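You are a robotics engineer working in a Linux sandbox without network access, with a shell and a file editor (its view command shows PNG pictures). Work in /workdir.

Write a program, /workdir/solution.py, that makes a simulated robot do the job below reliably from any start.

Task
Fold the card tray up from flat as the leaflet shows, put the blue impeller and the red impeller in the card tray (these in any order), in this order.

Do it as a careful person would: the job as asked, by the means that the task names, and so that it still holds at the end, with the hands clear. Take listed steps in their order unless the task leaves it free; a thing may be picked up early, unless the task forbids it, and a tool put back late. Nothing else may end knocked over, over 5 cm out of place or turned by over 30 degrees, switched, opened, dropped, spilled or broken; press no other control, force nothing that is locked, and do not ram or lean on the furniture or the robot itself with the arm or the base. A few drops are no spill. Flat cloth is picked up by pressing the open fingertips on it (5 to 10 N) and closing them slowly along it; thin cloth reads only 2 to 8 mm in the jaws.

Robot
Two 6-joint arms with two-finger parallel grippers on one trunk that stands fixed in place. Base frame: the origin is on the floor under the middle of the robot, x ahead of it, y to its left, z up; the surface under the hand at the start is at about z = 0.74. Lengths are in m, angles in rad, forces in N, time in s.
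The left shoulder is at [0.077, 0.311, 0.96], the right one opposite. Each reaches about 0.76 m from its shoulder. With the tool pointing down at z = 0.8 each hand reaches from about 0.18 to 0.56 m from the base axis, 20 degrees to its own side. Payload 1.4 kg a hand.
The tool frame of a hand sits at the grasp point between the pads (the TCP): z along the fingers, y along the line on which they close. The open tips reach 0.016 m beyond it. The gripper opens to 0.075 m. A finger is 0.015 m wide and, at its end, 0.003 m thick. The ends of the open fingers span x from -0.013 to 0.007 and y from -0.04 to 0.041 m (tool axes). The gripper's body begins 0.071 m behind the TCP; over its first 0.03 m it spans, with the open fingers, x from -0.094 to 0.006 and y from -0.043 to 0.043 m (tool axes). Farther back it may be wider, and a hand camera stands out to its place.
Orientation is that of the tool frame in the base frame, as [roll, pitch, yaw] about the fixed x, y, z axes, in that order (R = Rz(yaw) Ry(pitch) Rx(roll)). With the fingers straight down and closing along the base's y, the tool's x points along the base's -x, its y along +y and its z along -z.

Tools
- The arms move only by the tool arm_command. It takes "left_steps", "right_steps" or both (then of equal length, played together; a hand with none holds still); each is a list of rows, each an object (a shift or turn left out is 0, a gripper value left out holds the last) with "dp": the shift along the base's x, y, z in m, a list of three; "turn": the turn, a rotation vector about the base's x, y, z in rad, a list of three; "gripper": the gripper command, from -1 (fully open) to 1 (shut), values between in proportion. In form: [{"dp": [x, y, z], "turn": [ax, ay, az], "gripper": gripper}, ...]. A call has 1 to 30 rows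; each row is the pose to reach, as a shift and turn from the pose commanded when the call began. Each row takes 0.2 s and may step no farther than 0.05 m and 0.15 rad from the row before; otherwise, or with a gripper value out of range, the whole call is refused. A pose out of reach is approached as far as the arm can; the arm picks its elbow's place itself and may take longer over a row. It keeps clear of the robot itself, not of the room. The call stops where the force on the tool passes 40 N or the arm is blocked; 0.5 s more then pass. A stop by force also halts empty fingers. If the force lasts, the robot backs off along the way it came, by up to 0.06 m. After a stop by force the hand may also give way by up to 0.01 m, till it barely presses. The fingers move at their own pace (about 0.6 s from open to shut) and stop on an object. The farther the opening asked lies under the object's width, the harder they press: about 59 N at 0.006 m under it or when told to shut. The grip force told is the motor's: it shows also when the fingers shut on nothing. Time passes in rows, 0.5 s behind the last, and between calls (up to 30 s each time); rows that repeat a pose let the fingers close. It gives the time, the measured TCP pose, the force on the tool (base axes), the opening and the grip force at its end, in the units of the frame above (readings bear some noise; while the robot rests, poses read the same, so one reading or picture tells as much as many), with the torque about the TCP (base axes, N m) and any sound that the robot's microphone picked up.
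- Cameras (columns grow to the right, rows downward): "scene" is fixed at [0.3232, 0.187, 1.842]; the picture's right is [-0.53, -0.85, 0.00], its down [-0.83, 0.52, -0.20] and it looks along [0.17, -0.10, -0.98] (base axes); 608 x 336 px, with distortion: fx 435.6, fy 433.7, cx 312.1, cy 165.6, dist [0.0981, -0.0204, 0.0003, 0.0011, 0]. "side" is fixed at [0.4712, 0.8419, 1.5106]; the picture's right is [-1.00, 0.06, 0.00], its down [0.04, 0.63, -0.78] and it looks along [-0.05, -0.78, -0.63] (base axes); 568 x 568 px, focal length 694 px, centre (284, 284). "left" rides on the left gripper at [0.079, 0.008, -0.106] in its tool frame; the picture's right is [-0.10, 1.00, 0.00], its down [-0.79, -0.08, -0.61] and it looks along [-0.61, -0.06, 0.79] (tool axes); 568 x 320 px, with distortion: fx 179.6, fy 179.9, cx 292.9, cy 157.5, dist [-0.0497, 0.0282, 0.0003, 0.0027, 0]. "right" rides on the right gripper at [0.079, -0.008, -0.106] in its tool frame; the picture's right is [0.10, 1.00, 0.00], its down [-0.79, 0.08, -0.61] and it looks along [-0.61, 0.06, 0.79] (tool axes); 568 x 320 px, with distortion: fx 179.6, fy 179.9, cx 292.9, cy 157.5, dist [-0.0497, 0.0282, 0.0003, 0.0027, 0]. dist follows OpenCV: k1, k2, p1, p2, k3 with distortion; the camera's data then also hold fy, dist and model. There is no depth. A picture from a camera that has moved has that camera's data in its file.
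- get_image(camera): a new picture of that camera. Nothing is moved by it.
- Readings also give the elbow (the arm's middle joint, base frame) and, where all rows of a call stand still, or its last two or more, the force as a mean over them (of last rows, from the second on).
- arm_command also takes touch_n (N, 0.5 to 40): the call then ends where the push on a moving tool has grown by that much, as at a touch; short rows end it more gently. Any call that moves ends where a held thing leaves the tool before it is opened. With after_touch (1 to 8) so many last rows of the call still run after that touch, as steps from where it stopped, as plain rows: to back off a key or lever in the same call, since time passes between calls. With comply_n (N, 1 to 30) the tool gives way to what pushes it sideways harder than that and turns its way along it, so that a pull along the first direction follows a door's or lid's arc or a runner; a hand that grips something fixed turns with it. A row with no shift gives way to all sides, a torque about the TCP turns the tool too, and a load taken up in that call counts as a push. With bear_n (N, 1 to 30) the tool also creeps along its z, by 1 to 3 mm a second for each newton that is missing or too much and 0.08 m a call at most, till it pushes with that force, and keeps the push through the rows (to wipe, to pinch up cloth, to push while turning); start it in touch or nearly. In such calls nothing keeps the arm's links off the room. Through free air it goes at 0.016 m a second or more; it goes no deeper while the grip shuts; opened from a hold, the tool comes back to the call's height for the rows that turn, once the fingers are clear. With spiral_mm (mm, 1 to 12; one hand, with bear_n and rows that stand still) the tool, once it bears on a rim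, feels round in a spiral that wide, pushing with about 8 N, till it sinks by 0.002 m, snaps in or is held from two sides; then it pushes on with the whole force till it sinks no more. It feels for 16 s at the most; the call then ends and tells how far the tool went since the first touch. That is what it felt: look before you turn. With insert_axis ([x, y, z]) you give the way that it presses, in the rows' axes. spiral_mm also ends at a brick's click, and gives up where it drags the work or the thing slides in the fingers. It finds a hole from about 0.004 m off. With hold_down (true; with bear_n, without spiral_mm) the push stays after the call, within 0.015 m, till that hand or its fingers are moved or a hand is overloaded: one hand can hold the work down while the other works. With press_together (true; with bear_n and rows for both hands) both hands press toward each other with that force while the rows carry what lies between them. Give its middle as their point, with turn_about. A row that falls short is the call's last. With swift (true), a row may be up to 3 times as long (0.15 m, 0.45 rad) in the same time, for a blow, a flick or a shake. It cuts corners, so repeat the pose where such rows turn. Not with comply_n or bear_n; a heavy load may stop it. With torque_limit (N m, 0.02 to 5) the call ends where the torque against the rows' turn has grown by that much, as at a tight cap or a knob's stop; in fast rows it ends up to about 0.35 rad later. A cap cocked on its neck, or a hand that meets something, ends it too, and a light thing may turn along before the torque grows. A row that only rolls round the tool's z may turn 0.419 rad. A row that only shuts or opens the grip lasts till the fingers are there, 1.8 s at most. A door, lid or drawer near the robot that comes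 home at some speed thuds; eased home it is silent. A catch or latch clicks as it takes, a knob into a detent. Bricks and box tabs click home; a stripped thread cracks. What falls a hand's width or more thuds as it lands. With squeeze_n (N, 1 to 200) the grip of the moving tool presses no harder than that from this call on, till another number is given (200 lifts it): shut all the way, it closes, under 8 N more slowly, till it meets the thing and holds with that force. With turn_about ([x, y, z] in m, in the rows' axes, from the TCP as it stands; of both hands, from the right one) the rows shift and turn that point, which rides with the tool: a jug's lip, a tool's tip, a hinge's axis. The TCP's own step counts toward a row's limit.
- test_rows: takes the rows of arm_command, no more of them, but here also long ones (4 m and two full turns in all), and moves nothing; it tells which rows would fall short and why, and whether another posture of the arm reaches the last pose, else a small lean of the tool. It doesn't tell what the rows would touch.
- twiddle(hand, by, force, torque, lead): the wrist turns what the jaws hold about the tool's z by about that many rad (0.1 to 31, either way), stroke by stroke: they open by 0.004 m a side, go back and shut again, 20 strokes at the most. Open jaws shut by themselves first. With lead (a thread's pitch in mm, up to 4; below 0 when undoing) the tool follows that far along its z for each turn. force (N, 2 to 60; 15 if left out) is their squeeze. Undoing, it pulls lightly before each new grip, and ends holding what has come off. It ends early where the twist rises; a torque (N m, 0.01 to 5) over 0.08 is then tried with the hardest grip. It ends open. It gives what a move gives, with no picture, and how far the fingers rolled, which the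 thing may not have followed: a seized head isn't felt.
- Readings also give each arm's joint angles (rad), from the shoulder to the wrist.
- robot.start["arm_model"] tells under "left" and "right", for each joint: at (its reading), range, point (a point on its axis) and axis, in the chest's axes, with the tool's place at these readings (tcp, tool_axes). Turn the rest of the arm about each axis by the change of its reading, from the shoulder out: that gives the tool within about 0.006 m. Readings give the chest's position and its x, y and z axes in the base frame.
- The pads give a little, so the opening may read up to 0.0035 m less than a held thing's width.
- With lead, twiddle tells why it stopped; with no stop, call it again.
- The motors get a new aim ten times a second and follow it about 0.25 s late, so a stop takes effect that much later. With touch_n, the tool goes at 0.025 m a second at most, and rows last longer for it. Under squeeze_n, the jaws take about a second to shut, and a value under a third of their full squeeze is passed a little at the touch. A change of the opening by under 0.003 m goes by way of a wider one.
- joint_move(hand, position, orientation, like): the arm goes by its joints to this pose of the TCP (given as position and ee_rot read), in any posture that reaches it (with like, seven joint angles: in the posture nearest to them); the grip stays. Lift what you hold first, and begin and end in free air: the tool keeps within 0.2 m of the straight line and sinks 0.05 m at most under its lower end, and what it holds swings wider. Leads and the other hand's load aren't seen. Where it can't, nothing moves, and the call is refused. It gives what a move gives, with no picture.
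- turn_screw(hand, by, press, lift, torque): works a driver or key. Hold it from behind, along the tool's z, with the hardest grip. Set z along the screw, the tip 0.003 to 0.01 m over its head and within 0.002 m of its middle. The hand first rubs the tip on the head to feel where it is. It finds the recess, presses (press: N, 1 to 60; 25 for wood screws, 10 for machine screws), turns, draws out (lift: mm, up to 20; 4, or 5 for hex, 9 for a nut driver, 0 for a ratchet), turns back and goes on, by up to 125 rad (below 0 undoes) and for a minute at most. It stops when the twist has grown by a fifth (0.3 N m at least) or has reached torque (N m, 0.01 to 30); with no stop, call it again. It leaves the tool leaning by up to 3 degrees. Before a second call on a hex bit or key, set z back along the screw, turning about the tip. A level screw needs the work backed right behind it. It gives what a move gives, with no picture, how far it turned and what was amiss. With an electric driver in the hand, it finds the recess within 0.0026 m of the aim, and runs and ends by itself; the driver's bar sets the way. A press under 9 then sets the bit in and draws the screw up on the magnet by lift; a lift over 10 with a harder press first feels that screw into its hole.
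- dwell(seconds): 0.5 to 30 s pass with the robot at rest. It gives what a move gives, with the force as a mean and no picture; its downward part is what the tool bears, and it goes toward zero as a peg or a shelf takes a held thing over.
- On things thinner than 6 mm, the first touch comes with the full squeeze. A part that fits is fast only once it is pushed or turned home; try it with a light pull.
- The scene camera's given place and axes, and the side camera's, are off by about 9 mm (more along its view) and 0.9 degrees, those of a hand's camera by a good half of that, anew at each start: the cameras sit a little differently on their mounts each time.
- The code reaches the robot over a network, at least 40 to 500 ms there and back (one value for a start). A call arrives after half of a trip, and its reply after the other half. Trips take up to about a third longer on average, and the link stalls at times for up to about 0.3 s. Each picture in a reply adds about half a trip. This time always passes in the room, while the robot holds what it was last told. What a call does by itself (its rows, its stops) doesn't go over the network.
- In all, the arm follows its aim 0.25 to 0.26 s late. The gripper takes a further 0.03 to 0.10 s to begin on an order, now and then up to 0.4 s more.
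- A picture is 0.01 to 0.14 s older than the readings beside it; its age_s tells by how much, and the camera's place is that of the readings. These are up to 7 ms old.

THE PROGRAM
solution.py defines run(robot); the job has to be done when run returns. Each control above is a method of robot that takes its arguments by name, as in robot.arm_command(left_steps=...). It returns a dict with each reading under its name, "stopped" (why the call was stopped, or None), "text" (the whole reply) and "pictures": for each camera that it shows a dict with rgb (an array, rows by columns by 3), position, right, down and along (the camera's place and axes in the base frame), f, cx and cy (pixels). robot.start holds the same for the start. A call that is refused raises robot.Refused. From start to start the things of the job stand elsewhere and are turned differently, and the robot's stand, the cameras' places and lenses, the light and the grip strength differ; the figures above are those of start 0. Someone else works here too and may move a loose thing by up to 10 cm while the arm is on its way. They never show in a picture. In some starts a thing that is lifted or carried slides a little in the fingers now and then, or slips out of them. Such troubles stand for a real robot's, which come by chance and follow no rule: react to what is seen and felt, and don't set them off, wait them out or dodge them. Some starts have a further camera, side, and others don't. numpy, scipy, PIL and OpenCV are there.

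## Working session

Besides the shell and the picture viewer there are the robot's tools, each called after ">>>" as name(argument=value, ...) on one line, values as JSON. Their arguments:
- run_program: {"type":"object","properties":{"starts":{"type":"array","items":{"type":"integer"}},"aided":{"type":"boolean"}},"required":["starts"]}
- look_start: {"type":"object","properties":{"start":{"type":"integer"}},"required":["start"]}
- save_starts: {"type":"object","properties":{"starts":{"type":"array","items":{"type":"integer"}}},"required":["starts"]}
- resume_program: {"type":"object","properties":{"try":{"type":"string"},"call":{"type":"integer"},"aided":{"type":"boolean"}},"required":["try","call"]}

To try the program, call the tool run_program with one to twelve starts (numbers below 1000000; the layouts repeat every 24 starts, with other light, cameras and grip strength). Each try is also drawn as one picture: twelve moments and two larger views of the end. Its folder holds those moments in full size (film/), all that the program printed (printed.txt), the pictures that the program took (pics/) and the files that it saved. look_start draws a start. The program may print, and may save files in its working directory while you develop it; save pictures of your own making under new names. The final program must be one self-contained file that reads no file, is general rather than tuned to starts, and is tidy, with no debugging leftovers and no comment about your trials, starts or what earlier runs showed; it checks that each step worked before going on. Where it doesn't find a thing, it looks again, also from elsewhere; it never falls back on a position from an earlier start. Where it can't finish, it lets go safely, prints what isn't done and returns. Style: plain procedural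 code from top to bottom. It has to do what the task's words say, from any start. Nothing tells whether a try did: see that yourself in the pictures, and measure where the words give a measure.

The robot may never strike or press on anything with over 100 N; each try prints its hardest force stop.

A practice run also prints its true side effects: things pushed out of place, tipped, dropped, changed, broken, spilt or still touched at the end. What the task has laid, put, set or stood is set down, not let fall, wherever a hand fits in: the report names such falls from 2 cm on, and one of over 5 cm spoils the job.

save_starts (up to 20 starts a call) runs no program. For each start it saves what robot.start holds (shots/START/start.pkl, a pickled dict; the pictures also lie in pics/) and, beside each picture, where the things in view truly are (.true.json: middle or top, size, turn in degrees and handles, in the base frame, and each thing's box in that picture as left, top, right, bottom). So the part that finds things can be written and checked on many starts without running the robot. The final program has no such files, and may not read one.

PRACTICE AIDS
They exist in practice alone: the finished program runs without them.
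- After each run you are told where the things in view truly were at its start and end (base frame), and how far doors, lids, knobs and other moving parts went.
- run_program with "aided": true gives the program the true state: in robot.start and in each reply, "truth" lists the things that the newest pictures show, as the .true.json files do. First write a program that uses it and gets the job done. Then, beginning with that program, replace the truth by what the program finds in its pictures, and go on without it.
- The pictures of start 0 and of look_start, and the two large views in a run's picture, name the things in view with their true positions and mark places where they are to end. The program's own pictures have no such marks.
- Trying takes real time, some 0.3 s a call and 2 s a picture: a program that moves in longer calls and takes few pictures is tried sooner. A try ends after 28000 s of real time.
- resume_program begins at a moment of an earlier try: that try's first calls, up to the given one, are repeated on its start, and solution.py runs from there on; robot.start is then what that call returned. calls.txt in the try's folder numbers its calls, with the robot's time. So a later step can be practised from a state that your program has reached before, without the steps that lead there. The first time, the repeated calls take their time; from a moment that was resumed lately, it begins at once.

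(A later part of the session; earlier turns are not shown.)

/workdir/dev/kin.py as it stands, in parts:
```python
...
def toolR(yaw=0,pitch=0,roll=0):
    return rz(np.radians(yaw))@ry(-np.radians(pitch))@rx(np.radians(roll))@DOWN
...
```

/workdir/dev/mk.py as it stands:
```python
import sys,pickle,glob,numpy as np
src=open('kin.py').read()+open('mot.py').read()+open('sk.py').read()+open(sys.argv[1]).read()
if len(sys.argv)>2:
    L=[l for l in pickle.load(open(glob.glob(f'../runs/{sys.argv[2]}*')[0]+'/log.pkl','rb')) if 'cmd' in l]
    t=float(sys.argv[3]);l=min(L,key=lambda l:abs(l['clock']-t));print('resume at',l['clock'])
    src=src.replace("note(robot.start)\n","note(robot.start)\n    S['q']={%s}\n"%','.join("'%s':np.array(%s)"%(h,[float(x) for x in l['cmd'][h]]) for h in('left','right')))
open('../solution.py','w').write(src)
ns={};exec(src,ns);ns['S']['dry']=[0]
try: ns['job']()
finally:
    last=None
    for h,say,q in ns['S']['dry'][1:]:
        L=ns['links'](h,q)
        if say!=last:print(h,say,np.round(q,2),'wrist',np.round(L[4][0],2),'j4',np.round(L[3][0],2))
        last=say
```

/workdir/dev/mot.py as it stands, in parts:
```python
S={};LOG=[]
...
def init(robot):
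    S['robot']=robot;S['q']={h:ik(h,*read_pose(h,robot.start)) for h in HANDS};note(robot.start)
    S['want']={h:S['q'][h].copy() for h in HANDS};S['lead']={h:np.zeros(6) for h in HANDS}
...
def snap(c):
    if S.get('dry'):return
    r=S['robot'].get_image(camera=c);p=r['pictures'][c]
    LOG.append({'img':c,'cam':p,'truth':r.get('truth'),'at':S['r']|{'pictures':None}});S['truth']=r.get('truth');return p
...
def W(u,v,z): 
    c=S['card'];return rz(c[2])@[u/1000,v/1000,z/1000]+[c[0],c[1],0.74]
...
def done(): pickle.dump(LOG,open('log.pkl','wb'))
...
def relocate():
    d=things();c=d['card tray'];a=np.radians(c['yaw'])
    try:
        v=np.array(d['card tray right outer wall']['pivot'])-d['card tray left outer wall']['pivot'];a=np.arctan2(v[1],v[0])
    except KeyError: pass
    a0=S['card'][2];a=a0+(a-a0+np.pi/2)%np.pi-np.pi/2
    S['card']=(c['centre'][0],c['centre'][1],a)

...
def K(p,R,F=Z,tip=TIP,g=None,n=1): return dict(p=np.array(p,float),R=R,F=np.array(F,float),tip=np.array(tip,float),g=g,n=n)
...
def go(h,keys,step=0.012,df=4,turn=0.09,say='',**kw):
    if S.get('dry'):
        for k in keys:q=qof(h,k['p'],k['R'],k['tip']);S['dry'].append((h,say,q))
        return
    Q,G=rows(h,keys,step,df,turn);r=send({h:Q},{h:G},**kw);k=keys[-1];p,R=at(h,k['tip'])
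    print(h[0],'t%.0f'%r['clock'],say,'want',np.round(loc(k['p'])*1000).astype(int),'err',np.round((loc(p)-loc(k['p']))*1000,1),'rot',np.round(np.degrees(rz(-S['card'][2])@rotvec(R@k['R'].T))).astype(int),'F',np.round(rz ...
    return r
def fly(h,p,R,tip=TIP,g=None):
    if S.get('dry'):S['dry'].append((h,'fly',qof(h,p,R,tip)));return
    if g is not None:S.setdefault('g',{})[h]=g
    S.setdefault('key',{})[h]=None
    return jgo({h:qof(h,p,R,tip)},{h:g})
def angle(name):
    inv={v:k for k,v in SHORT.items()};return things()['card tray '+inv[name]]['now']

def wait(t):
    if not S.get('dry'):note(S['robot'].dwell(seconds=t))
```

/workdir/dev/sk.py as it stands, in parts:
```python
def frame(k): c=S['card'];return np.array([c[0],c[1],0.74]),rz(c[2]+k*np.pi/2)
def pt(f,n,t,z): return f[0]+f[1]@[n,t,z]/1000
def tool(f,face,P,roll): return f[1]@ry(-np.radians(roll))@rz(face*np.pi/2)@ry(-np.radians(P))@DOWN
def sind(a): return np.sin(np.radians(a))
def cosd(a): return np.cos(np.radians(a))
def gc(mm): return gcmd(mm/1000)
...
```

```bash
cd /workdir/dev; tail -14 ../runs/024*/calls.txt | tr '\n' ';'; cat > e12.py <<'E'
def ang(name,dry): return dry if S.get('dry') else angle(name)
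def reloc():
    if not S.get('dry'):relocate()
def job():
    S['card']=(0.371,-0.02,np.radians(56));reloc()
    S['g']={'right':1,'left':-1}
    h,k,t,face,P='right',3,-40,1,15
    f=frame(k);R=lambda r:tool(f,face,P,r);tA=lambda g:np.array([-1,face*g/2,16])/1000
    def key(z,r,g,F=(0,0,0),**kw): return K(pt(f,-1,t,z),R(r),f[1]@F,tip=tA(g),g=gc(g),**kw)
    go(h,[key(75,-2,75),key(12,-2,75),key(2,-2,75,n=2),key(3,-2,75,(0,0,-20))],df=8,say='press')
    go(h,[key(3,15,75,(-1,0,-22)),key(3,28,72,(-2,0,-22)),key(3,28,60,(-4,0,-22),n=2),key(3,28,50,(-5,0,-24),n=2)],say='roll')
    F=(-8,0,-27)
    for g in(42,36,30,25,20):go(h,[key(3,28,g,F,n=3)],say='close')
    snap('side');wait(3)
    go(h,[key(3,28,45,(-4,0,-22),n=2),key(3,25,75,(0,0,-10),n=2),key(5,5,75),key(80,0,75)],say='off',df=8)
    snap('side')
def run(robot):
    init(robot)
    try: job()
    finally: done()
E
python3 mk.py e12.py 024 132 | head -1
```

```text
45 131.9 s arm_command;46 134.5 s dwell;47 138.0 s arm_command;48 139.4 s arm_command;49 140.7 s arm_command;50 141.7 s arm_command;51 142.8 s arm_command;52 143.8 s arm_command;53 144.9 s arm_command;54 145.9 s arm_command;55 146.1 s get_image;56 149.8 s dwell;57 153.5 s arm_command;58 153.6 s get_image;resume at 131.9
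```

>>> resume_program(try="024_start16", call=45, aided=true)

```text
start 16: the program ran to its end; ended at 152 s after 11 calls; force stops 0; side effects: none; picture: runs/025_start16/film.png
truly, at the start (base frame, m): card tray middle [0.452, 0.013, 0.741], turned 90.0 degrees; blue impeller middle [0.731, -0.324, 0.763], turned 85.0 degrees; card tray inside top [0.448, 0.013, 0.743], turned 90.0 degrees; red impeller middle [0.301, 0.288, 0.763], turned 134.0 degrees; card tray right back ear middle [0.362, 0.135, 0.741], turned to 0.0 degrees (shut 90.0, open 0.0); card tray right wall top middle [0.451, 0.173, 0.741], turned to 0.0 degrees (shut 90.0, open 0.0); card tray right outer wall middle [0.451, 0.141, 0.741], turned to 0.0 degrees (shut 90.0, open 0.0); card tray right inner wall middle [0.45, 0.205, 0.741], turned to 0.0 degrees (shut 90.0, open 0.0); card tray back wall middle [0.361, 0.013, 0.741], turned to 0.0 degrees (shut 90.0, open 0.0); card tray right front ear middle [0.54, 0.136, 0.741], turned to 0.0 degrees (shut 90.0, open 0.0); new disc middle [0.46, 0.39, 0.748], turned -82.0 degrees; card tray left back ear middle [0.363, -0.11, 0.741], turned to 0.0 degrees (shut 90.0, open 0.0); card tray front wall middle [0.542, 0.014, 0.741], turned to 0.0 degrees (shut 90.0, open 0.0); card tray left outer wall middle [0.453, -0.114, 0.741], turned to 0.0 degrees (shut 90.0, open 0.0); card tray left wall top middle [0.453, -0.147, 0.741], turned to 0.0 degrees (shut 90.0, open 0.0); card tray left inner wall middle [0.453, -0.178, 0.741], turned to 0.0 degrees (shut 90.0, open 0.0)
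truly, at the end (base frame, m): card tray middle [0.36, -0.013, 0.741], turned 54.0 degrees; blue impeller middle [0.731, -0.324, 0.763], turned 85.0 degrees; card tray inside top [0.357, -0.011, 0.743], turned 54.0 degrees; red impeller middle [0.301, 0.288, 0.763], turned 134.0 degrees; card tray front wall middle [0.41, -0.049, 0.771], turned to 91.2 degrees (shut 90.0, open 0.0); card tray left front ear middle [0.351, -0.153, 0.769], turned to -29.2 degrees (shut 90.0, open 0.0); card tray left outer wall middle [0.286, -0.116, 0.742], turned to 0.7 degrees (shut 90.0, open 0.0); card tray back wall middle [0.305, 0.027, 0.77], turned to 76.7 degrees (shut 90.0, open 0.0); card tray left back ear middle [0.234, -0.072, 0.768], turned to -0.2 degrees (shut 90.0, open 0.0); card tray left wall top middle [0.267, -0.143, 0.742], turned to 0.0 degrees (shut 90.0, open 0.0); card tray right front ear middle [0.49, 0.04, 0.769], turned to -29.2 degrees (shut 90.0, open 0.0); card tray left inner wall middle [0.248, -0.168, 0.743], turned to -0.0 degrees (shut 90.0, open 0.0); card tray right outer wall middle [0.435, 0.09, 0.742], turned to 0.7 degrees (shut 90.0, open 0.0); card tray right back ear middle [0.377, 0.126, 0.768], turned to -0.1 degrees (shut 90.0, open 0.0); card tray right wall top middle [0.454, 0.116, 0.742], turned to -0.1 degrees (shut 90.0, open 0.0); card tray right inner wall middle [0.473, 0.142, 0.743], turned to -0.1 degrees (shut 90.0, open 0.0)
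truly, parts that move: card tray right back ear turns from 90 (shut) to 0 (open) degrees: 0 at the start, -0.1 to 0 on the way, -0.1 at the end; card tray right wall top turns from 90 (shut) to 0 (open) degrees: 0 at the start, -0.1 to 0 on the way, -0.1 at the end; card tray right outer wall turns from 90 (shut) to 0 (open) degrees: 0 at the start, 0 to 0.8 on the way, 0.7 at the end; card tray right inner wall turns from 90 (shut) to 0 (open) degrees: 0 at the start, -0.1 to 0 on the way, -0.1 at the end; card tray back wall turns from 90 (shut) to 0 (open) degrees: 0 at the start, 0 to 77 on the way, 76.7 at the end; card tray right front ear turns from 90 (shut) to 0 (open) degrees: 0 at the start, -57.9 to 0 on the way, -29.2 at the end; card tray left back ear turns from 90 (shut) to 0 (open) degrees: 0 at the start, -0.2 to 0 on the way, -0.2 at the end; card tray front wall turns from 90 (shut) to 0 (open) degrees: 0 at the start, 0 to 154.7 on the way, 91.2 at the end
r t135 press want [-40   1   3] err [-1.6 -0.2  1.5] rot [0 0 0] F [  0  -3 -23] gap 75.1/0 F=80 B=77 lf=-1 rf=-1 @[0 0 1] 55 0
r t138 roll want [-40   1   3] err [-5.1  2.6 -1.3] rot [1 1 1] F [ -1   4 -20] gap 49.0/0 F=127 B=77 lf=-1 rf=-1 @[0 0 1] 55 0
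r t139 close want [-40   1   3] err [-5.4  1.8 -1.5] rot [1 1 1] F [ -1   8 -23] gap 42.3/2 F=138 B=77 lf=-7 rf=-7 @[0 0 1] 55 0
r t141 close want [-40   1   3] err [-5.4 -1.2 -1.1] rot [0 2 1] F [ -1   8 -24] gap 37.4/5 F=142 B=77 lf=-16 rf=-16 @[-1  1  1] 55 0
r t142 close want [-40   1   3] err [-5.5 -4.1 -0.7] rot [-1  2  1] F [ -1   8 -26] gap 31.9/7 F=146 B=77 lf=-26 rf=-26 @[-1  3  1] 55 0
r t143 close want [-40   1   3] err [-5.7 -5.8  0. ] rot [-2  2  1] F [ -1   8 -28] gap 26.1/7 F=149 B=77 lf=-36 rf=-36 @[0 6 1] 55 0
r t144 close want [-40   1   3] err [-5.6 -6.9 -0.6] rot [-3  2  1] F [ -1   9 -27] gap 21.2/6 F=154 B=77 lf=-55 rf=-55 Lo=1 Ro=1 @[-1  8  1] 54 0
r t152 off want [-40   1  80] err [-0.8  0.6 -0.3] rot [0 0 0] F [0 0 1] gap 75.1/0 F=91 B=77 lf=-29 rf=-29 Lo=1 Ro=1 @[0 9 1] 54 0
```

```bash
cd /workdir/dev; tail -3 ../runs/025*/calls.txt | tr '\n' ';'; cat >> sk.py <<'E'
def overbend(h,k,t,face,P,th0,top=158,roll=24):
    f=frame(k);R=lambda r:tool(f,face,P,r);tA=lambda g:np.array([-1,face*g/2,16])/1000
    vA=max(0,61.5+58*cosd(th0)+1.5-70)
    def key(z,r,g,F=(0,0,0),**kw): return K(pt(f,vA,t,z),R(r),f[1]@F,tip=tA(g),g=gc(g),**kw)
    fly(h,pt(f,vA,t,85),R(-2),tip=tA(75),g=-1)
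    go(h,[key(12,-2,75),key(2,-2,75,n=2),key(3,-2,75,(0,0,-20))],df=8,step=0.02,say='press')
    gth=lambda th:(0.1+(61.5-vA)*sind(th)/-cosd(th))/(sind(roll)+cosd(roll)*sind(th)/-cosd(th))
    go(h,[key(3,12,75,(-1,0,-22)),key(3,roll,70,(-2,0,-22)),key(3,roll,gth(115),(-4,0,-22),n=2),key(3,roll,gth(130),(-6,0,-24),n=2)],say='roll')
    go(h,[key(3,roll,gth(a),(-9,0,-27),n=3) for a in(140,150,top)],say='close');wait(4)
    go(h,[key(3,roll,45,(-4,0,-22),n=2),key(3,roll,75,(0,0,-10),n=2),key(5,5,75),key(80,0,75)],say='off',df=8,step=0.02)
def slide(h,k,t,face,P,pose):
    f=frame(k);R=tool(f,face,P,0);fly(h,pt(f,61.5,t,85),R,g=gc(45))
    go(h,[K(pt(f,61.5,t,32),R),K(pt(f,61.5,t,32),R,g=1,n=4)],say='grab',step=0.02)
    S['card']=pose;f=frame(k);R=tool(f,face,P,0)
    go(h,[K(pt(f,61.5,t,33),R)],say='slid')
    go(h,[K(pt(f,61.5,t,32),R,g=gc(30),n=3),K(pt(f,61.5,t,85),R)],say='let go',step=0.02)
def leaning(f,yaw,ln,lt):
    z=np.array([-ln,-lt,-1.]);z/=np.linalg.norm(z);x=-np.array([cosd(yaw),sind(yaw),0]);x-=z*(x@z);x/=np.linalg.norm(x)
    return f[1]@np.array([x,np.cross(z,x),z]).T
def ear4(h,k,s,yaw,lm,yaw2,lm2,d=40,back=22,thw=86):
    f=frame(k);up=np.array([0,s*cosd(thw),sind(thw)]);m=np.array([0,-s*sind(thw),cosd(thw)]);n=np.array([1,0,0])
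    R1=leaning(f,yaw,0.42,s*lm);R2=leaning(f,yaw2,0.42,s*lm2)
    def key(x,y,w,R,Fx=0,Fy=0,**kw): return K(pt(f,*(np.array([94.9,s*61.5,1.5])+up*w+n*x+m*y)),R,f[1]@(n*Fx+m*Fy),**kw)
    k0=key(40,-50,9,R1);fly(h,k0['p']+[0,0,0.07],R1,g=1)
    go(h,[k0,key(43,-25,9,R1,0,0.5),key(46,-7,9,R1,0,1.3)],say='ear0',step=0.015)
    go(h,[key(46,3,9,R1,-0.3,1.6)],say='ear12',step=0.015)
    go(h,[key(42,20,9,R1,-1,1.5)],say='ear35',step=0.015)
    go(h,[key(28,d-6,20,R2,-1.5,1),key(8,d,32,R2,-2,0.3)],say='ear90',step=0.015)
    go(h,[key(-back,d,34,R2,-2.4,0),key(-back,d,34,R2,-2.4,0,n=6)],say='ear top')
    k1=key(22,d,34,R2)
    go(h,[key(5,d,34,R2,-0.5,0),k1,K(k1['p']+[0,0,0.05],R2)],say='ear free',step=0.02)
E
cat > e12.py <<'E'
def ang(name,dry): return dry if S.get('dry') else angle(name)
def reloc():
    if not S.get('dry'):relocate()
def job():
    S['card']=(0.36,-0.013,np.radians(54));reloc()
    S['g']={'right':-1,'left':-1}
    overbend('right',1,30,-1,15,77);reloc()
    slide('right',1,0,-1,15,(0.42,-0.04,np.radians(72)))
    reloc()
    fly('right',W(-150,0,140),toolR(25,20),g=1)
    f=frame(2);R=f[1]@tool((0,np.eye(3)),1,10,20)
    fly('left',pt(f,-45,0,110),R,g=1)
    go('left',[K(pt(f,-45,0,15),R),K(pt(f,-45,0,1),R),K(pt(f,-45,0,2),R,[0,0,-22])],df=7,step=0.02,say='hold')
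    ear4('right',2,1,90,0.12,90,-0.35)
    snap('side')
    ear4('right',2,-1,225,0.3,225,0,d=38)
    snap('side')
def run(robot):
    init(robot)
    try: job()
    finally: done()
E
python3 mk.py e12.py 025 152
```

```text
54 148.3 s dwell;55 151.9 s arm_command;56 152.1 s get_image;resume at 151.9
right fly [0.86 0.43 1.87 0.56 0.04 0.1 ] wrist [ 0.3  -0.02  1.01] j4 [ 0.29 -0.03  1.08]
right press [0.86 0.59 1.97 0.3  0.04 0.1 ] wrist [ 0.3  -0.02  0.94] j4 [ 0.29 -0.03  1.01]
right roll [0.74 0.62 1.93 0.35 0.31 0.16] wrist [ 0.34 -0.05  0.93] j4 [ 0.33 -0.06  1.01]
right close [0.6  0.71 1.82 0.46 0.53 0.27] wrist [ 0.38 -0.08  0.92] j4 [ 0.37 -0.09  0.99]
right off [0.6  0.7  1.83 0.46 0.53 0.26] wrist [ 0.38 -0.08  0.92] j4 [ 0.37 -0.08  1.  ]
right fly [0.9  0.52 1.72 0.62 0.07 0.06] wrist [0.31 0.01 1.01] j4 [ 0.3  -0.    1.08]
right grab [0.9  0.62 1.8  0.44 0.07 0.06] wrist [0.31 0.01 0.96] j4 [ 0.3  -0.    1.03]
right slid [0.72 0.64 1.77 0.49 0.19 0.53] wrist [ 0.36 -0.03  0.96] j4 [ 0.35 -0.04  1.03]
right let go [0.72 0.64 1.77 0.49 0.19 0.53] wrist [ 0.36 -0.03  0.96] j4 [ 0.35 -0.04  1.03]
right fly [0.33 0.11 2.05 0.61 0.09 0.11] wrist [ 0.36 -0.2   1.07] j4 [ 0.33 -0.21  1.13]
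left hold [-0.54  0.88  1.44  0.52 -0.32  0.27] wrist [0.46 0.06 0.93] j4 [0.44 0.07 1.  ]
right fly [ 0.01  0.86  1.27  0.98  0.47 -0.29] wrist [ 0.52 -0.3   0.98] j4 [ 0.52 -0.3   1.05]
right ear0 [ 0.01  0.98  1.34  0.78  0.47 -0.29] wrist [ 0.52 -0.3   0.91] j4 [ 0.52 -0.3   0.98]
right ear12 [ 0.03  0.8   1.68  0.61  0.47 -0.32] wrist [ 0.47 -0.29  0.91] j4 [ 0.47 -0.29  0.99]
right ear35 [ 0.06  0.76  1.76  0.56  0.47 -0.35] wrist [ 0.46 -0.28  0.91] j4 [ 0.45 -0.28  0.99]
right ear90 [ 0.2   0.43  2.29 -0.07  0.23 -0.6 ] wrist [ 0.37 -0.24  0.94] j4 [ 0.34 -0.24  1.  ]
right ear top [ 0.33  0.45  2.17  0.01  0.16 -0.72] wrist [ 0.39 -0.19  0.95] j4 [ 0.35 -0.2   1.01]
right ear free [ 0.27  0.41  2.24 -0.01  0.19 -0.66] wrist [ 0.38 -0.21  0.95] j4 [ 0.34 -0.22  1.01]
right fly [ 0.88 -0.16  2.72  0.1  -0.06  1.22] wrist [ 0.19 -0.15  0.98] j4 [ 0.16 -0.17  1.05]
right ear0 [ 0.88  0.24  2.82 -0.4  -0.06  1.22] wrist [ 0.19 -0.15  0.91] j4 [ 0.16 -0.18  0.98]
right ear12 [ 0.63  0.26  2.75 -0.36  0.05  1.44] wrist [ 0.23 -0.17  0.92] j4 [ 0.21 -0.19  0.98]
right ear35 [ 0.58  0.29  2.69 -0.33  0.08  1.48] wrist [ 0.25 -0.17  0.92] j4 [ 0.22 -0.19  0.98]
right ear90 [0.43 0.3  2.41 0.13 0.35 1.62] wrist [ 0.31 -0.18  0.94] j4 [ 0.29 -0.19  1.01]
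right ear top [0.54 0.37 2.24 0.22 0.31 1.52] wrist [ 0.33 -0.14  0.96] j4 [ 0.31 -0.15  1.03]
right ear free [0.48 0.31 2.32 0.2  0.33 1.58] wrist [ 0.32 -0.16  0.96] j4 [ 0.3  -0.17  1.03]
```

```bash
cd /workdir; ls; ls dev; wc -l dev/*.py; cat dev/e12.py
```

```text
dev
mont.py
pics
runs
shots
solution.py
start0
v
base.py
cal1.py
cal2.py
e1.py
e10.py
e11.py
e12.py
e13.py
e2.py
e3.py
e4.py
e5.py
e6.py
e7.py
e8.py
e9.py
fr.py
fr2.py
k0.py
kin.py
mk.py
mot.py
p1.py
rect.py
sk.py
topdown.py
vis0.py
   37 dev/base.py
   16 dev/cal1.py
   30 dev/cal2.py
   24 dev/e1.py
   26 dev/e10.py
   25 dev/e11.py
   21 dev/e12.py
   13 dev/e13.py
   47 dev/e2.py
   24 dev/e3.py
   22 dev/e4.py
   24 dev/e5.py
   36 dev/e6.py
   29 dev/e7.py
   35 dev/e8.py
   32 dev/e9.py
   19 dev/fr.py
   12 dev/fr2.py
   29 dev/k0.py
   40 dev/kin.py
   15 dev/mk.py
  183 dev/mot.py
   14 dev/p1.py
   13 dev/rect.py
  146 dev/sk.py
   23 dev/topdown.py
   54 dev/vis0.py
  989 total
def ang(name,dry): return dry if S.get('dry') else angle(name)
def reloc():
    if not S.get('dry'):relocate()
def job():
    S['card']=(0.36,-0.013,np.radians(54));reloc()
    S['g']={'right':-1,'left':-1}
    overbend('right',1,30,-1,15,77);reloc()
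    slide('right',1,0,-1,15,(0.42,-0.04,np.radians(72)))
    reloc()
    fly('right',W(-150,0,140),toolR(25,20),g=1)
    f=frame(2);R=f[1]@tool((0,np.eye(3)),1,10,20)
    fly('left',pt(f,-45,0,110),R,g=1)
    go('left',[K(pt(f,-45,0,15),R),K(pt(f,-45,0,1),R),K(pt(f,-45,0,2),R,[0,0,-22])],df=7,step=0.02,say='hold')
    ear4('right',2,1,90,0.12,90,-0.35)
    snap('side')
    ear4('right',2,-1,225,0.3,225,0,d=38)
    snap('side')
def run(robot):
    init(robot)
    try: job()
    finally: done()
```

```bash
cd /workdir; cat dev/kin.py dev/mot.py
```

```text
import numpy as np, cv2, pickle, time
from scipy.spatial.transform import Rotation as Rot
np.set_printoptions(precision=4,suppress=True,linewidth=200)
HANDS=('left','right')
SIDE={'left':1.0,'right':-1.0}
DOWN=np.diag([-1.,1,-1])
LOW=np.array([-2.5,-1.5359,0.0349,-1.5359,-1.5359,-2.0595]);HIGH=np.array([2.5,2.0595,3.0543,1.5359,1.5359,2.0595])
FORE=np.hypot(0.245,0.06);FORE_A=np.arctan2(0.06,0.245)
def rx(a):
    c,s=np.cos(a),np.sin(a);return np.array([[1,0,0],[0,c,-s],[0,s,c]])
def ry(a):
    c,s=np.cos(a),np.sin(a);return np.array([[c,0,s],[0,1,0],[-s,0,c]])
def rz(a):
    c,s=np.cos(a),np.sin(a);return np.array([[c,-s,0],[s,c,0],[0,0,1]])
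def links(h,q):
    R=rz(q[0]);p=np.array([0.06,0.3*SIDE[h],0.96]);out=[(p,R)]
    p=p+R@[0.02,0,0];R=R@ry(q[1]);out.append((p,R))
    p=p+R@[0,0,0.264];R=R@ry(q[2]-np.pi/2);out.append((p,R))
    p=p+R@[0.245,0,0.06];R=R@ry(q[3]-np.pi/2);out.append((p,R))
    p=p+R@[0,0,-0.074];R=R@rx(q[4]);out.append((p,R))
    R=R@rz(q[5]);out.append((p,R))
    out.append((p+R@[-0.044,0,-0.1663],R@DOWN))
    return out
def fk(h,q): return links(h,q)[-1]
def ik(h,p,R):
    w=p-R@[0.044,0,0.1663]-[0.06,0.3*SIDE[h],0.96]
    yaw=np.arctan2(w[1],w[0]);M=rz(-yaw)@R@DOWN
    pitch=np.arctan2(M[0,2],M[2,2]);side=-np.arcsin(np.clip(M[1,2],-1,1));roll=np.arctan2(M[1,0],M[1,1])
    r=np.hypot(w[0],w[1])-0.02+0.074*np.sin(pitch);z=w[2]+0.074*np.cos(pitch);d=np.hypot(r,z)
    if d>0.264+FORE-1e-4 or d<0.05: return None
    sh=np.arctan2(r,z)-np.arccos((0.264**2+d*d-FORE**2)/(2*0.264*d))
    el=np.pi-np.arccos((0.264**2+FORE**2-d*d)/(2*0.264*FORE))+FORE_A
    return np.array([yaw,sh,el,pitch-sh-el+np.pi,side,roll])
def joints_of(h,r):
    a=r[h+'_joint angles'];s=SIDE[h]
    return np.array([-s*a[0],a[1],a[3],a[4],s*(a[5]-np.pi/2),s*a[6]])
def toolR(yaw=0,pitch=0,roll=0):
    return rz(np.radians(yaw))@ry(-np.radians(pitch))@rx(np.radians(roll))@DOWN
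def rotvec(R): return Rot.from_matrix(R).as_rotvec()
def read_pose(h,r): return np.array(r[h+'_position']),Rot.from_euler('xyz',r[h+'_ee_rot']).as_matrix()
S={};LOG=[]
MASS=[(1,np.array([0,0,0.13]),1.47),(2,np.array([0.12,0,0.055]),0.98),(3,np.array([0,0,-0.05]),0.47),(4,np.array([0,0,-0.01]),0.4),(5,np.array([0,0,-0.07]),0.7)]
AX=[2,1,1,1,0,2]
SAG=np.array([0,0.0007,0.0003,0.009,0.009,0])
FRICTION=np.array([0.005,0.015,0.010,0.009,0.008,0.008])
CAL={'left':dict(off=np.radians([0.18,0.01,-0.5,1.98,1.47,1.39]),base=np.array([6.4,-1.1,0])/1000),
     'right':dict(off=np.radians([0.82,-0.75,0.3,0.68,-3.41,-1.5]),base=np.array([2.5,3.4,0])/1000)}
def grav(h,q):
    L=links(h,q);t=np.zeros(6)
    for j in range(1,5):
        a=L[j][1][:,AX[j]]
        for k,c,m in MASS:
            if k>=j:
                d=L[k][0]+L[k][1]@c-L[j][0];t[j]+=9.81*m*(a[1]*d[0]-a[0]*d[1])
    return t
def true_fk(h,q):
    p,R=fk(h,q+CAL[h]['off']+SAG*grav(h,q));return p+CAL[h]['base'],R
def true_ik(h,p,R):
    q=ik(h,p-CAL[h]['base'],R)
    if q is None: raise ValueError(f'reach {h} {p}')
    q=q-CAL[h]['off']-SAG*grav(h,q)
    if (q<LOW).any() or (q>HIGH).any(): raise ValueError(f'limit {h} {p} {q}')
    return q
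def note(r,**kw):
    S['r']=r
    S['now']={h:ik(h,*read_pose(h,r)) for h in HANDS}
    LOG.append({k:v for k,v in r.items() if k not in('pictures','text')}|kw|{'cmd':{h:S['q'][h].copy() for h in HANDS}})
    return r
def init(robot):
    S['robot']=robot;S['q']={h:ik(h,*read_pose(h,robot.start)) for h in HANDS};note(robot.start)
    S['want']={h:S['q'][h].copy() for h in HANDS};S['lead']={h:np.zeros(6) for h in HANDS}
def send(paths,g={},**kw):
    n=max(len(v) for v in paths.values())
    for a in range(0,n,30):
        args={};last={}
        for h,Q in paths.items():
            p0,R0=fk(h,S['q'][h]);rows=[]
            for k in range(a,min(n,a+30)):
                last[h]=Q[min(k,len(Q)-1)];p,R=fk(h,last[h])
                gg=g.get(h)
                if isinstance(gg,(list,np.ndarray)):gg=gg[min(k,len(gg)-1)]
                rows.append({'dp':list(p-p0),'turn':list(rotvec(R@R0.T))}|({'gripper':float(gg)} if gg is not None else {}))
            args[h+'_steps']=rows
        r=S['robot'].arm_command(**args,**kw)
        S['q'].update(last);note(r,hands=list(paths))
        if r['stopped']:print('STOP',r['stopped'])
        extra=[l for l in r['text'].split('\n') if not l.startswith(('left_','right_','chest','clock','right joints','left joints','truth'))]
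        extra=[l for l in extra if not l.startswith('stops so far')]
        if extra:print('   **',extra)
        if r['stopped'] or 'out of reach' in r['text']:
            for h in paths: S['q'][h]=S['now'][h].copy();S['want'][h]=S['now'][h].copy();S['lead'][h]=np.zeros(6)
            raise RuntimeError('short')
    return r
def dense(h,Q,step=0.03,turn=0.11):
    out=[];a=S['want'][h]
    for b in Q:
        P=[fk(h,a+(b-a)*t) for t in np.linspace(0,1,5)]
        n=int(np.ceil(max(1e-3,4*max(max(np.linalg.norm(y[0]-x[0])/step,np.linalg.norm(rotvec(y[1]@x[1].T))/turn) for x,y in zip(P,P[1:])))))
        out+=[a+(b-a)*k/n for k in range(1,n+1)];a=b
    return out
def led(h,Q,comp=1.0):
    out=[];a=S['want'][h];lead=S['lead'][h]
    for b in Q:
        lead=np.clip(lead+np.clip((b-a)*4,-0.014,0.014),-FRICTION*comp,FRICTION*comp);out.append(b+lead);a=b
    S['lead'][h]=lead;S['want'][h]=a
    return out
def jgo(goal,g={},step=0.03,hold=0,comp=1.0,**kw):
    P={h:dense(h,Q if isinstance(Q,list) else [Q],step) for h,Q in goal.items()}
    return send({h:led(h,Q+[Q[-1]]*hold,comp) for h,Q in P.items()},g,**kw)
TIP=np.array([-0.001,0,0.016])
def qof(h,p,R,tip=TIP): return true_ik(h,np.array(p)-R@tip,R)
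def where(h,tip=TIP):
    p,R=true_fk(h,S['now'][h]);return p+R@tip
def line(h,pts,R,tip=TIP,g=None,step=0.01,**kw):
    p,R0=true_fk(h,S['want'][h]);a=p+R0@tip;Q=[]
    Rs=R if isinstance(R,list) else [R]*len(pts)
    for b,R in zip(pts,Rs):
        b=np.array(b);w=rotvec(R@R0.T);n=max(1,int(np.ceil(max(np.linalg.norm(b-a)/step,np.linalg.norm(w)/0.1))))
        Q+=[qof(h,a+(b-a)*k/n,Rot.from_rotvec(w*k/n).as_matrix()@R0,tip) for k in range(1,n+1)];a=b;R0=R
    r=jgo({h:Q},{h:g},step=0.04,**kw)
    print(h[0],'t%.0f'%r['clock'],'want',np.round(loc(a)*1000,1),'is',np.round(loc(where(h,tip))*1000,1),'F',r[h+'_ft_force'],'gap',r[h+'_finger_gap'])
    return r
def grip(h,g,**kw): return send({h:[S['q'][h]]*3},{h:g},**kw)
def snap(c):
    if S.get('dry'):return
    r=S['robot'].get_image(camera=c);p=r['pictures'][c]
    LOG.append({'img':c,'cam':p,'truth':r.get('truth'),'at':S['r']|{'pictures':None}});S['truth']=r.get('truth');return p
def truth(c='scene',tag=''):
    snap(c);t=S['truth'];t=t['things'] if isinstance(t,dict) else t
    d={x['name']:x for x in t}
    if 'card tray' in d: print(tag,'CARD',d['card tray']['centre'],d['card tray']['yaw'],d['card tray']['tilt'],end=' ')
    print({n[10:]:x['now'] for n,x in sorted(d.items()) if 'now' in x and abs(x['now'])>0.5})
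    return d
def W(u,v,z): 
    c=S['card'];return rz(c[2])@[u/1000,v/1000,z/1000]+[c[0],c[1],0.74]
def loc(p):
    c=S['card'];return rz(-c[2])@(p-[c[0],c[1],0.74])
def CR(yaw,pitch=0,roll=0): return rz(S['card'][2])@toolR(yaw,pitch,roll)
def done(): pickle.dump(LOG,open('log.pkl','wb'))
STIFF=np.array([80,80,80,10,10,10.])
def jac(h,q,tip):
    L=links(h,q);p=L[-1][0]+L[-1][1]@tip
    return np.array([np.cross(L[j][1][:,AX[j]],p-L[j][0]) for j in range(6)]).T
def path(h,way,tip=TIP,g=None,step=0.01,df=1.5,hold=0,say=True,**kw):
    """way: list of (p,R,F[,n]) in base"""
    p,R0=true_fk(h,S['want'][h]);a=p+R0@tip;F0=S.setdefault('F',{}).get(h,np.zeros(3));Q=[];D=[]
    for w_ in way:
        b,R,F=np.array(w_[0]),w_[1],np.array(w_[2],float);w=rotvec(R@R0.T)
        n=max(w_[3] if len(w_)>3 else 1,int(np.ceil(max(np.linalg.norm(b-a)/step,np.linalg.norm(w)/0.09,np.linalg.norm(F-F0)/df))))
        for k in range(1,n+1):
            q=qof(h,a+(b-a)*k/n,Rot.from_rotvec(w*k/n).as_matrix()@R0,tip);Q.append(q);D.append(jac(h,q,tip).T@(F0+(F-F0)*k/n)/STIFF)
        a,R0,F0=b,R,F
    S['F'][h]=F0;Q+=[Q[-1]]*hold;D+=[D[-1]]*hold
    r=send({h:[q+d for q,d in zip(led(h,Q),D)]},{h:g},**kw)
    if say:
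        J=jac(h,S['now'][h],tip);w=1/(FRICTION*STIFF);Fe=np.linalg.lstsq(J.T*w[:,None],STIFF*(S['q'][h]-S['now'][h])*w,rcond=None)[0]
        print(h[0],'t%.0f'%r['clock'],'want',np.round(loc(a)*1000,1),'is',np.round(loc(where(h,tip))*1000,1),'F',np.round(rz(-S['card'][2])@Fe,1),state())
    return r
def FC(u,v,z): return rz(S['card'][2])@[u,v,z]
Z=np.zeros(3)

SHORT={'front wall':'F','back wall':'B','left front ear':'lf','left back ear':'lb','right front ear':'rf','right back ear':'rb','left outer wall':'Lo','left wall top':'Lt','left inner wall':'Li','right outer wall':'Ro','right wall top':'Rt','right inner wall':'Ri'}
def things():
    t=S['r'].get('truth') or []
    return {x['name']:x for x in t}
def state():
    d=things();s=' '.join(f"{v}={d['card tray '+k]['now']:.0f}" for k,v in SHORT.items() if 'card tray '+k in d and abs(d['card tray '+k]['now'])>0.5)
    if 'card tray' in d:
        c=d['card tray'];s+=f" @{np.round(loc(np.array(c['centre']))*1000).astype(int)} {c['yaw']:.0f} {c['tilt']}"
    return s
def relocate():
    d=things();c=d['card tray'];a=np.radians(c['yaw'])
    try:
        v=np.array(d['card tray right outer wall']['pivot'])-d['card tray left outer wall']['pivot'];a=np.arctan2(v[1],v[0])
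    except KeyError: pass
    a0=S['card'][2];a=a0+(a-a0+np.pi/2)%np.pi-np.pi/2
    S['card']=(c['centre'][0],c['centre'][1],a)

def gap(h): return S['r'][h+'_finger_gap']
def gcmd(g): return float(np.clip(1-2*g/0.075,-1,1))
def load(h):
    """force the tool exerts, from joint deflection"""
    J=jac(h,S['now'][h],TIP);w=1/(FRICTION*STIFF)
    return np.linalg.lstsq(J.T*w[:,None],STIFF*(S['q'][h]-S['now'][h]-S['lead'][h])*w,rcond=None)[0]
def at(h,tip=TIP):
    tau=STIFF*(S['q'][h]-S['now'][h]-S['lead'][h])
    p,R=true_fk(h,S['now'][h]-SAG*tau);return p+R@tip,R
def K(p,R,F=Z,tip=TIP,g=None,n=1): return dict(p=np.array(p,float),R=R,F=np.array(F,float),tip=np.array(tip,float),g=g,n=n)
def rows(h,keys,step=0.012,df=4,turn=0.09):
    last=S.setdefault('key',{}).get(h)
    p,R0=true_fk(h,S['want'][h]);F0=last['F'] if last else Z;t0=last['tip'] if last else TIP;g0=S.setdefault('g',{}).get(h,-1)
    Q=[];D=[];G=[]
    for k in keys:
        a=p+R0@k['tip'];b=k['p'];w=rotvec(k['R']@R0.T)
        n=max(k['n'],int(np.ceil(max(np.linalg.norm(b-a)/step,np.linalg.norm(w)/turn,np.linalg.norm(k['F']-F0)/df))))
        if k['g'] is not None:g0=k['g']
        for i in range(1,n+1):
            s=i/n;q=qof(h,a+(b-a)*s,Rot.from_rotvec(w*s).as_matrix()@R0,k['tip']);Q.append(q);G.append(g0)
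            D.append((jac(h,q,t0).T@F0*(1-s)+jac(h,q,k['tip']).T@k['F']*s)*(1/STIFF+SAG))
        R0,F0,t0=k['R'],k['F'],k['tip'];p=b-R0@t0
    S['key'][h]=keys[-1];S['g'][h]=g0
    out=[];GG=[];a=S['q'][h]
    for q,d,g in zip(led(h,Q),D,G):
        b=q+d;(p0,R0),(p1,R1)=fk(h,a),fk(h,b);n=int(max(np.linalg.norm(p1-p0)/0.045,np.linalg.norm(rotvec(R1@R0.T))/0.14))+1
        out+=[a+(b-a)*(i+1)/n for i in range(n)];GG+=[g]*n;a=b
    return out,GG
def go(h,keys,step=0.012,df=4,turn=0.09,say='',**kw):
    if S.get('dry'):
        for k in keys:q=qof(h,k['p'],k['R'],k['tip']);S['dry'].append((h,say,q))
        return
    Q,G=rows(h,keys,step,df,turn);r=send({h:Q},{h:G},**kw);k=keys[-1];p,R=at(h,k['tip'])
    print(h[0],'t%.0f'%r['clock'],say,'want',np.round(loc(k['p'])*1000).astype(int),'err',np.round((loc(p)-loc(k['p']))*1000,1),'rot',np.round(np.degrees(rz(-S['card'][2])@rotvec(R@k['R'].T))).astype(int),'F',np.round(rz(-S['card'][2])@load(h)).astype(int),'gap %.1f/%.0f'%(gap(h)*1000,r[h+'_finger_force']),state())
    return r
def fly(h,p,R,tip=TIP,g=None):
    if S.get('dry'):S['dry'].append((h,'fly',qof(h,p,R,tip)));return
    if g is not None:S.setdefault('g',{})[h]=g
    S.setdefault('key',{})[h]=None
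    return jgo({h:qof(h,p,R,tip)},{h:g})
def angle(name):
    inv={v:k for k,v in SHORT.items()};return things()['card tray '+inv[name]]['now']

def wait(t):
    if not S.get('dry'):note(S['robot'].dwell(seconds=t))
```

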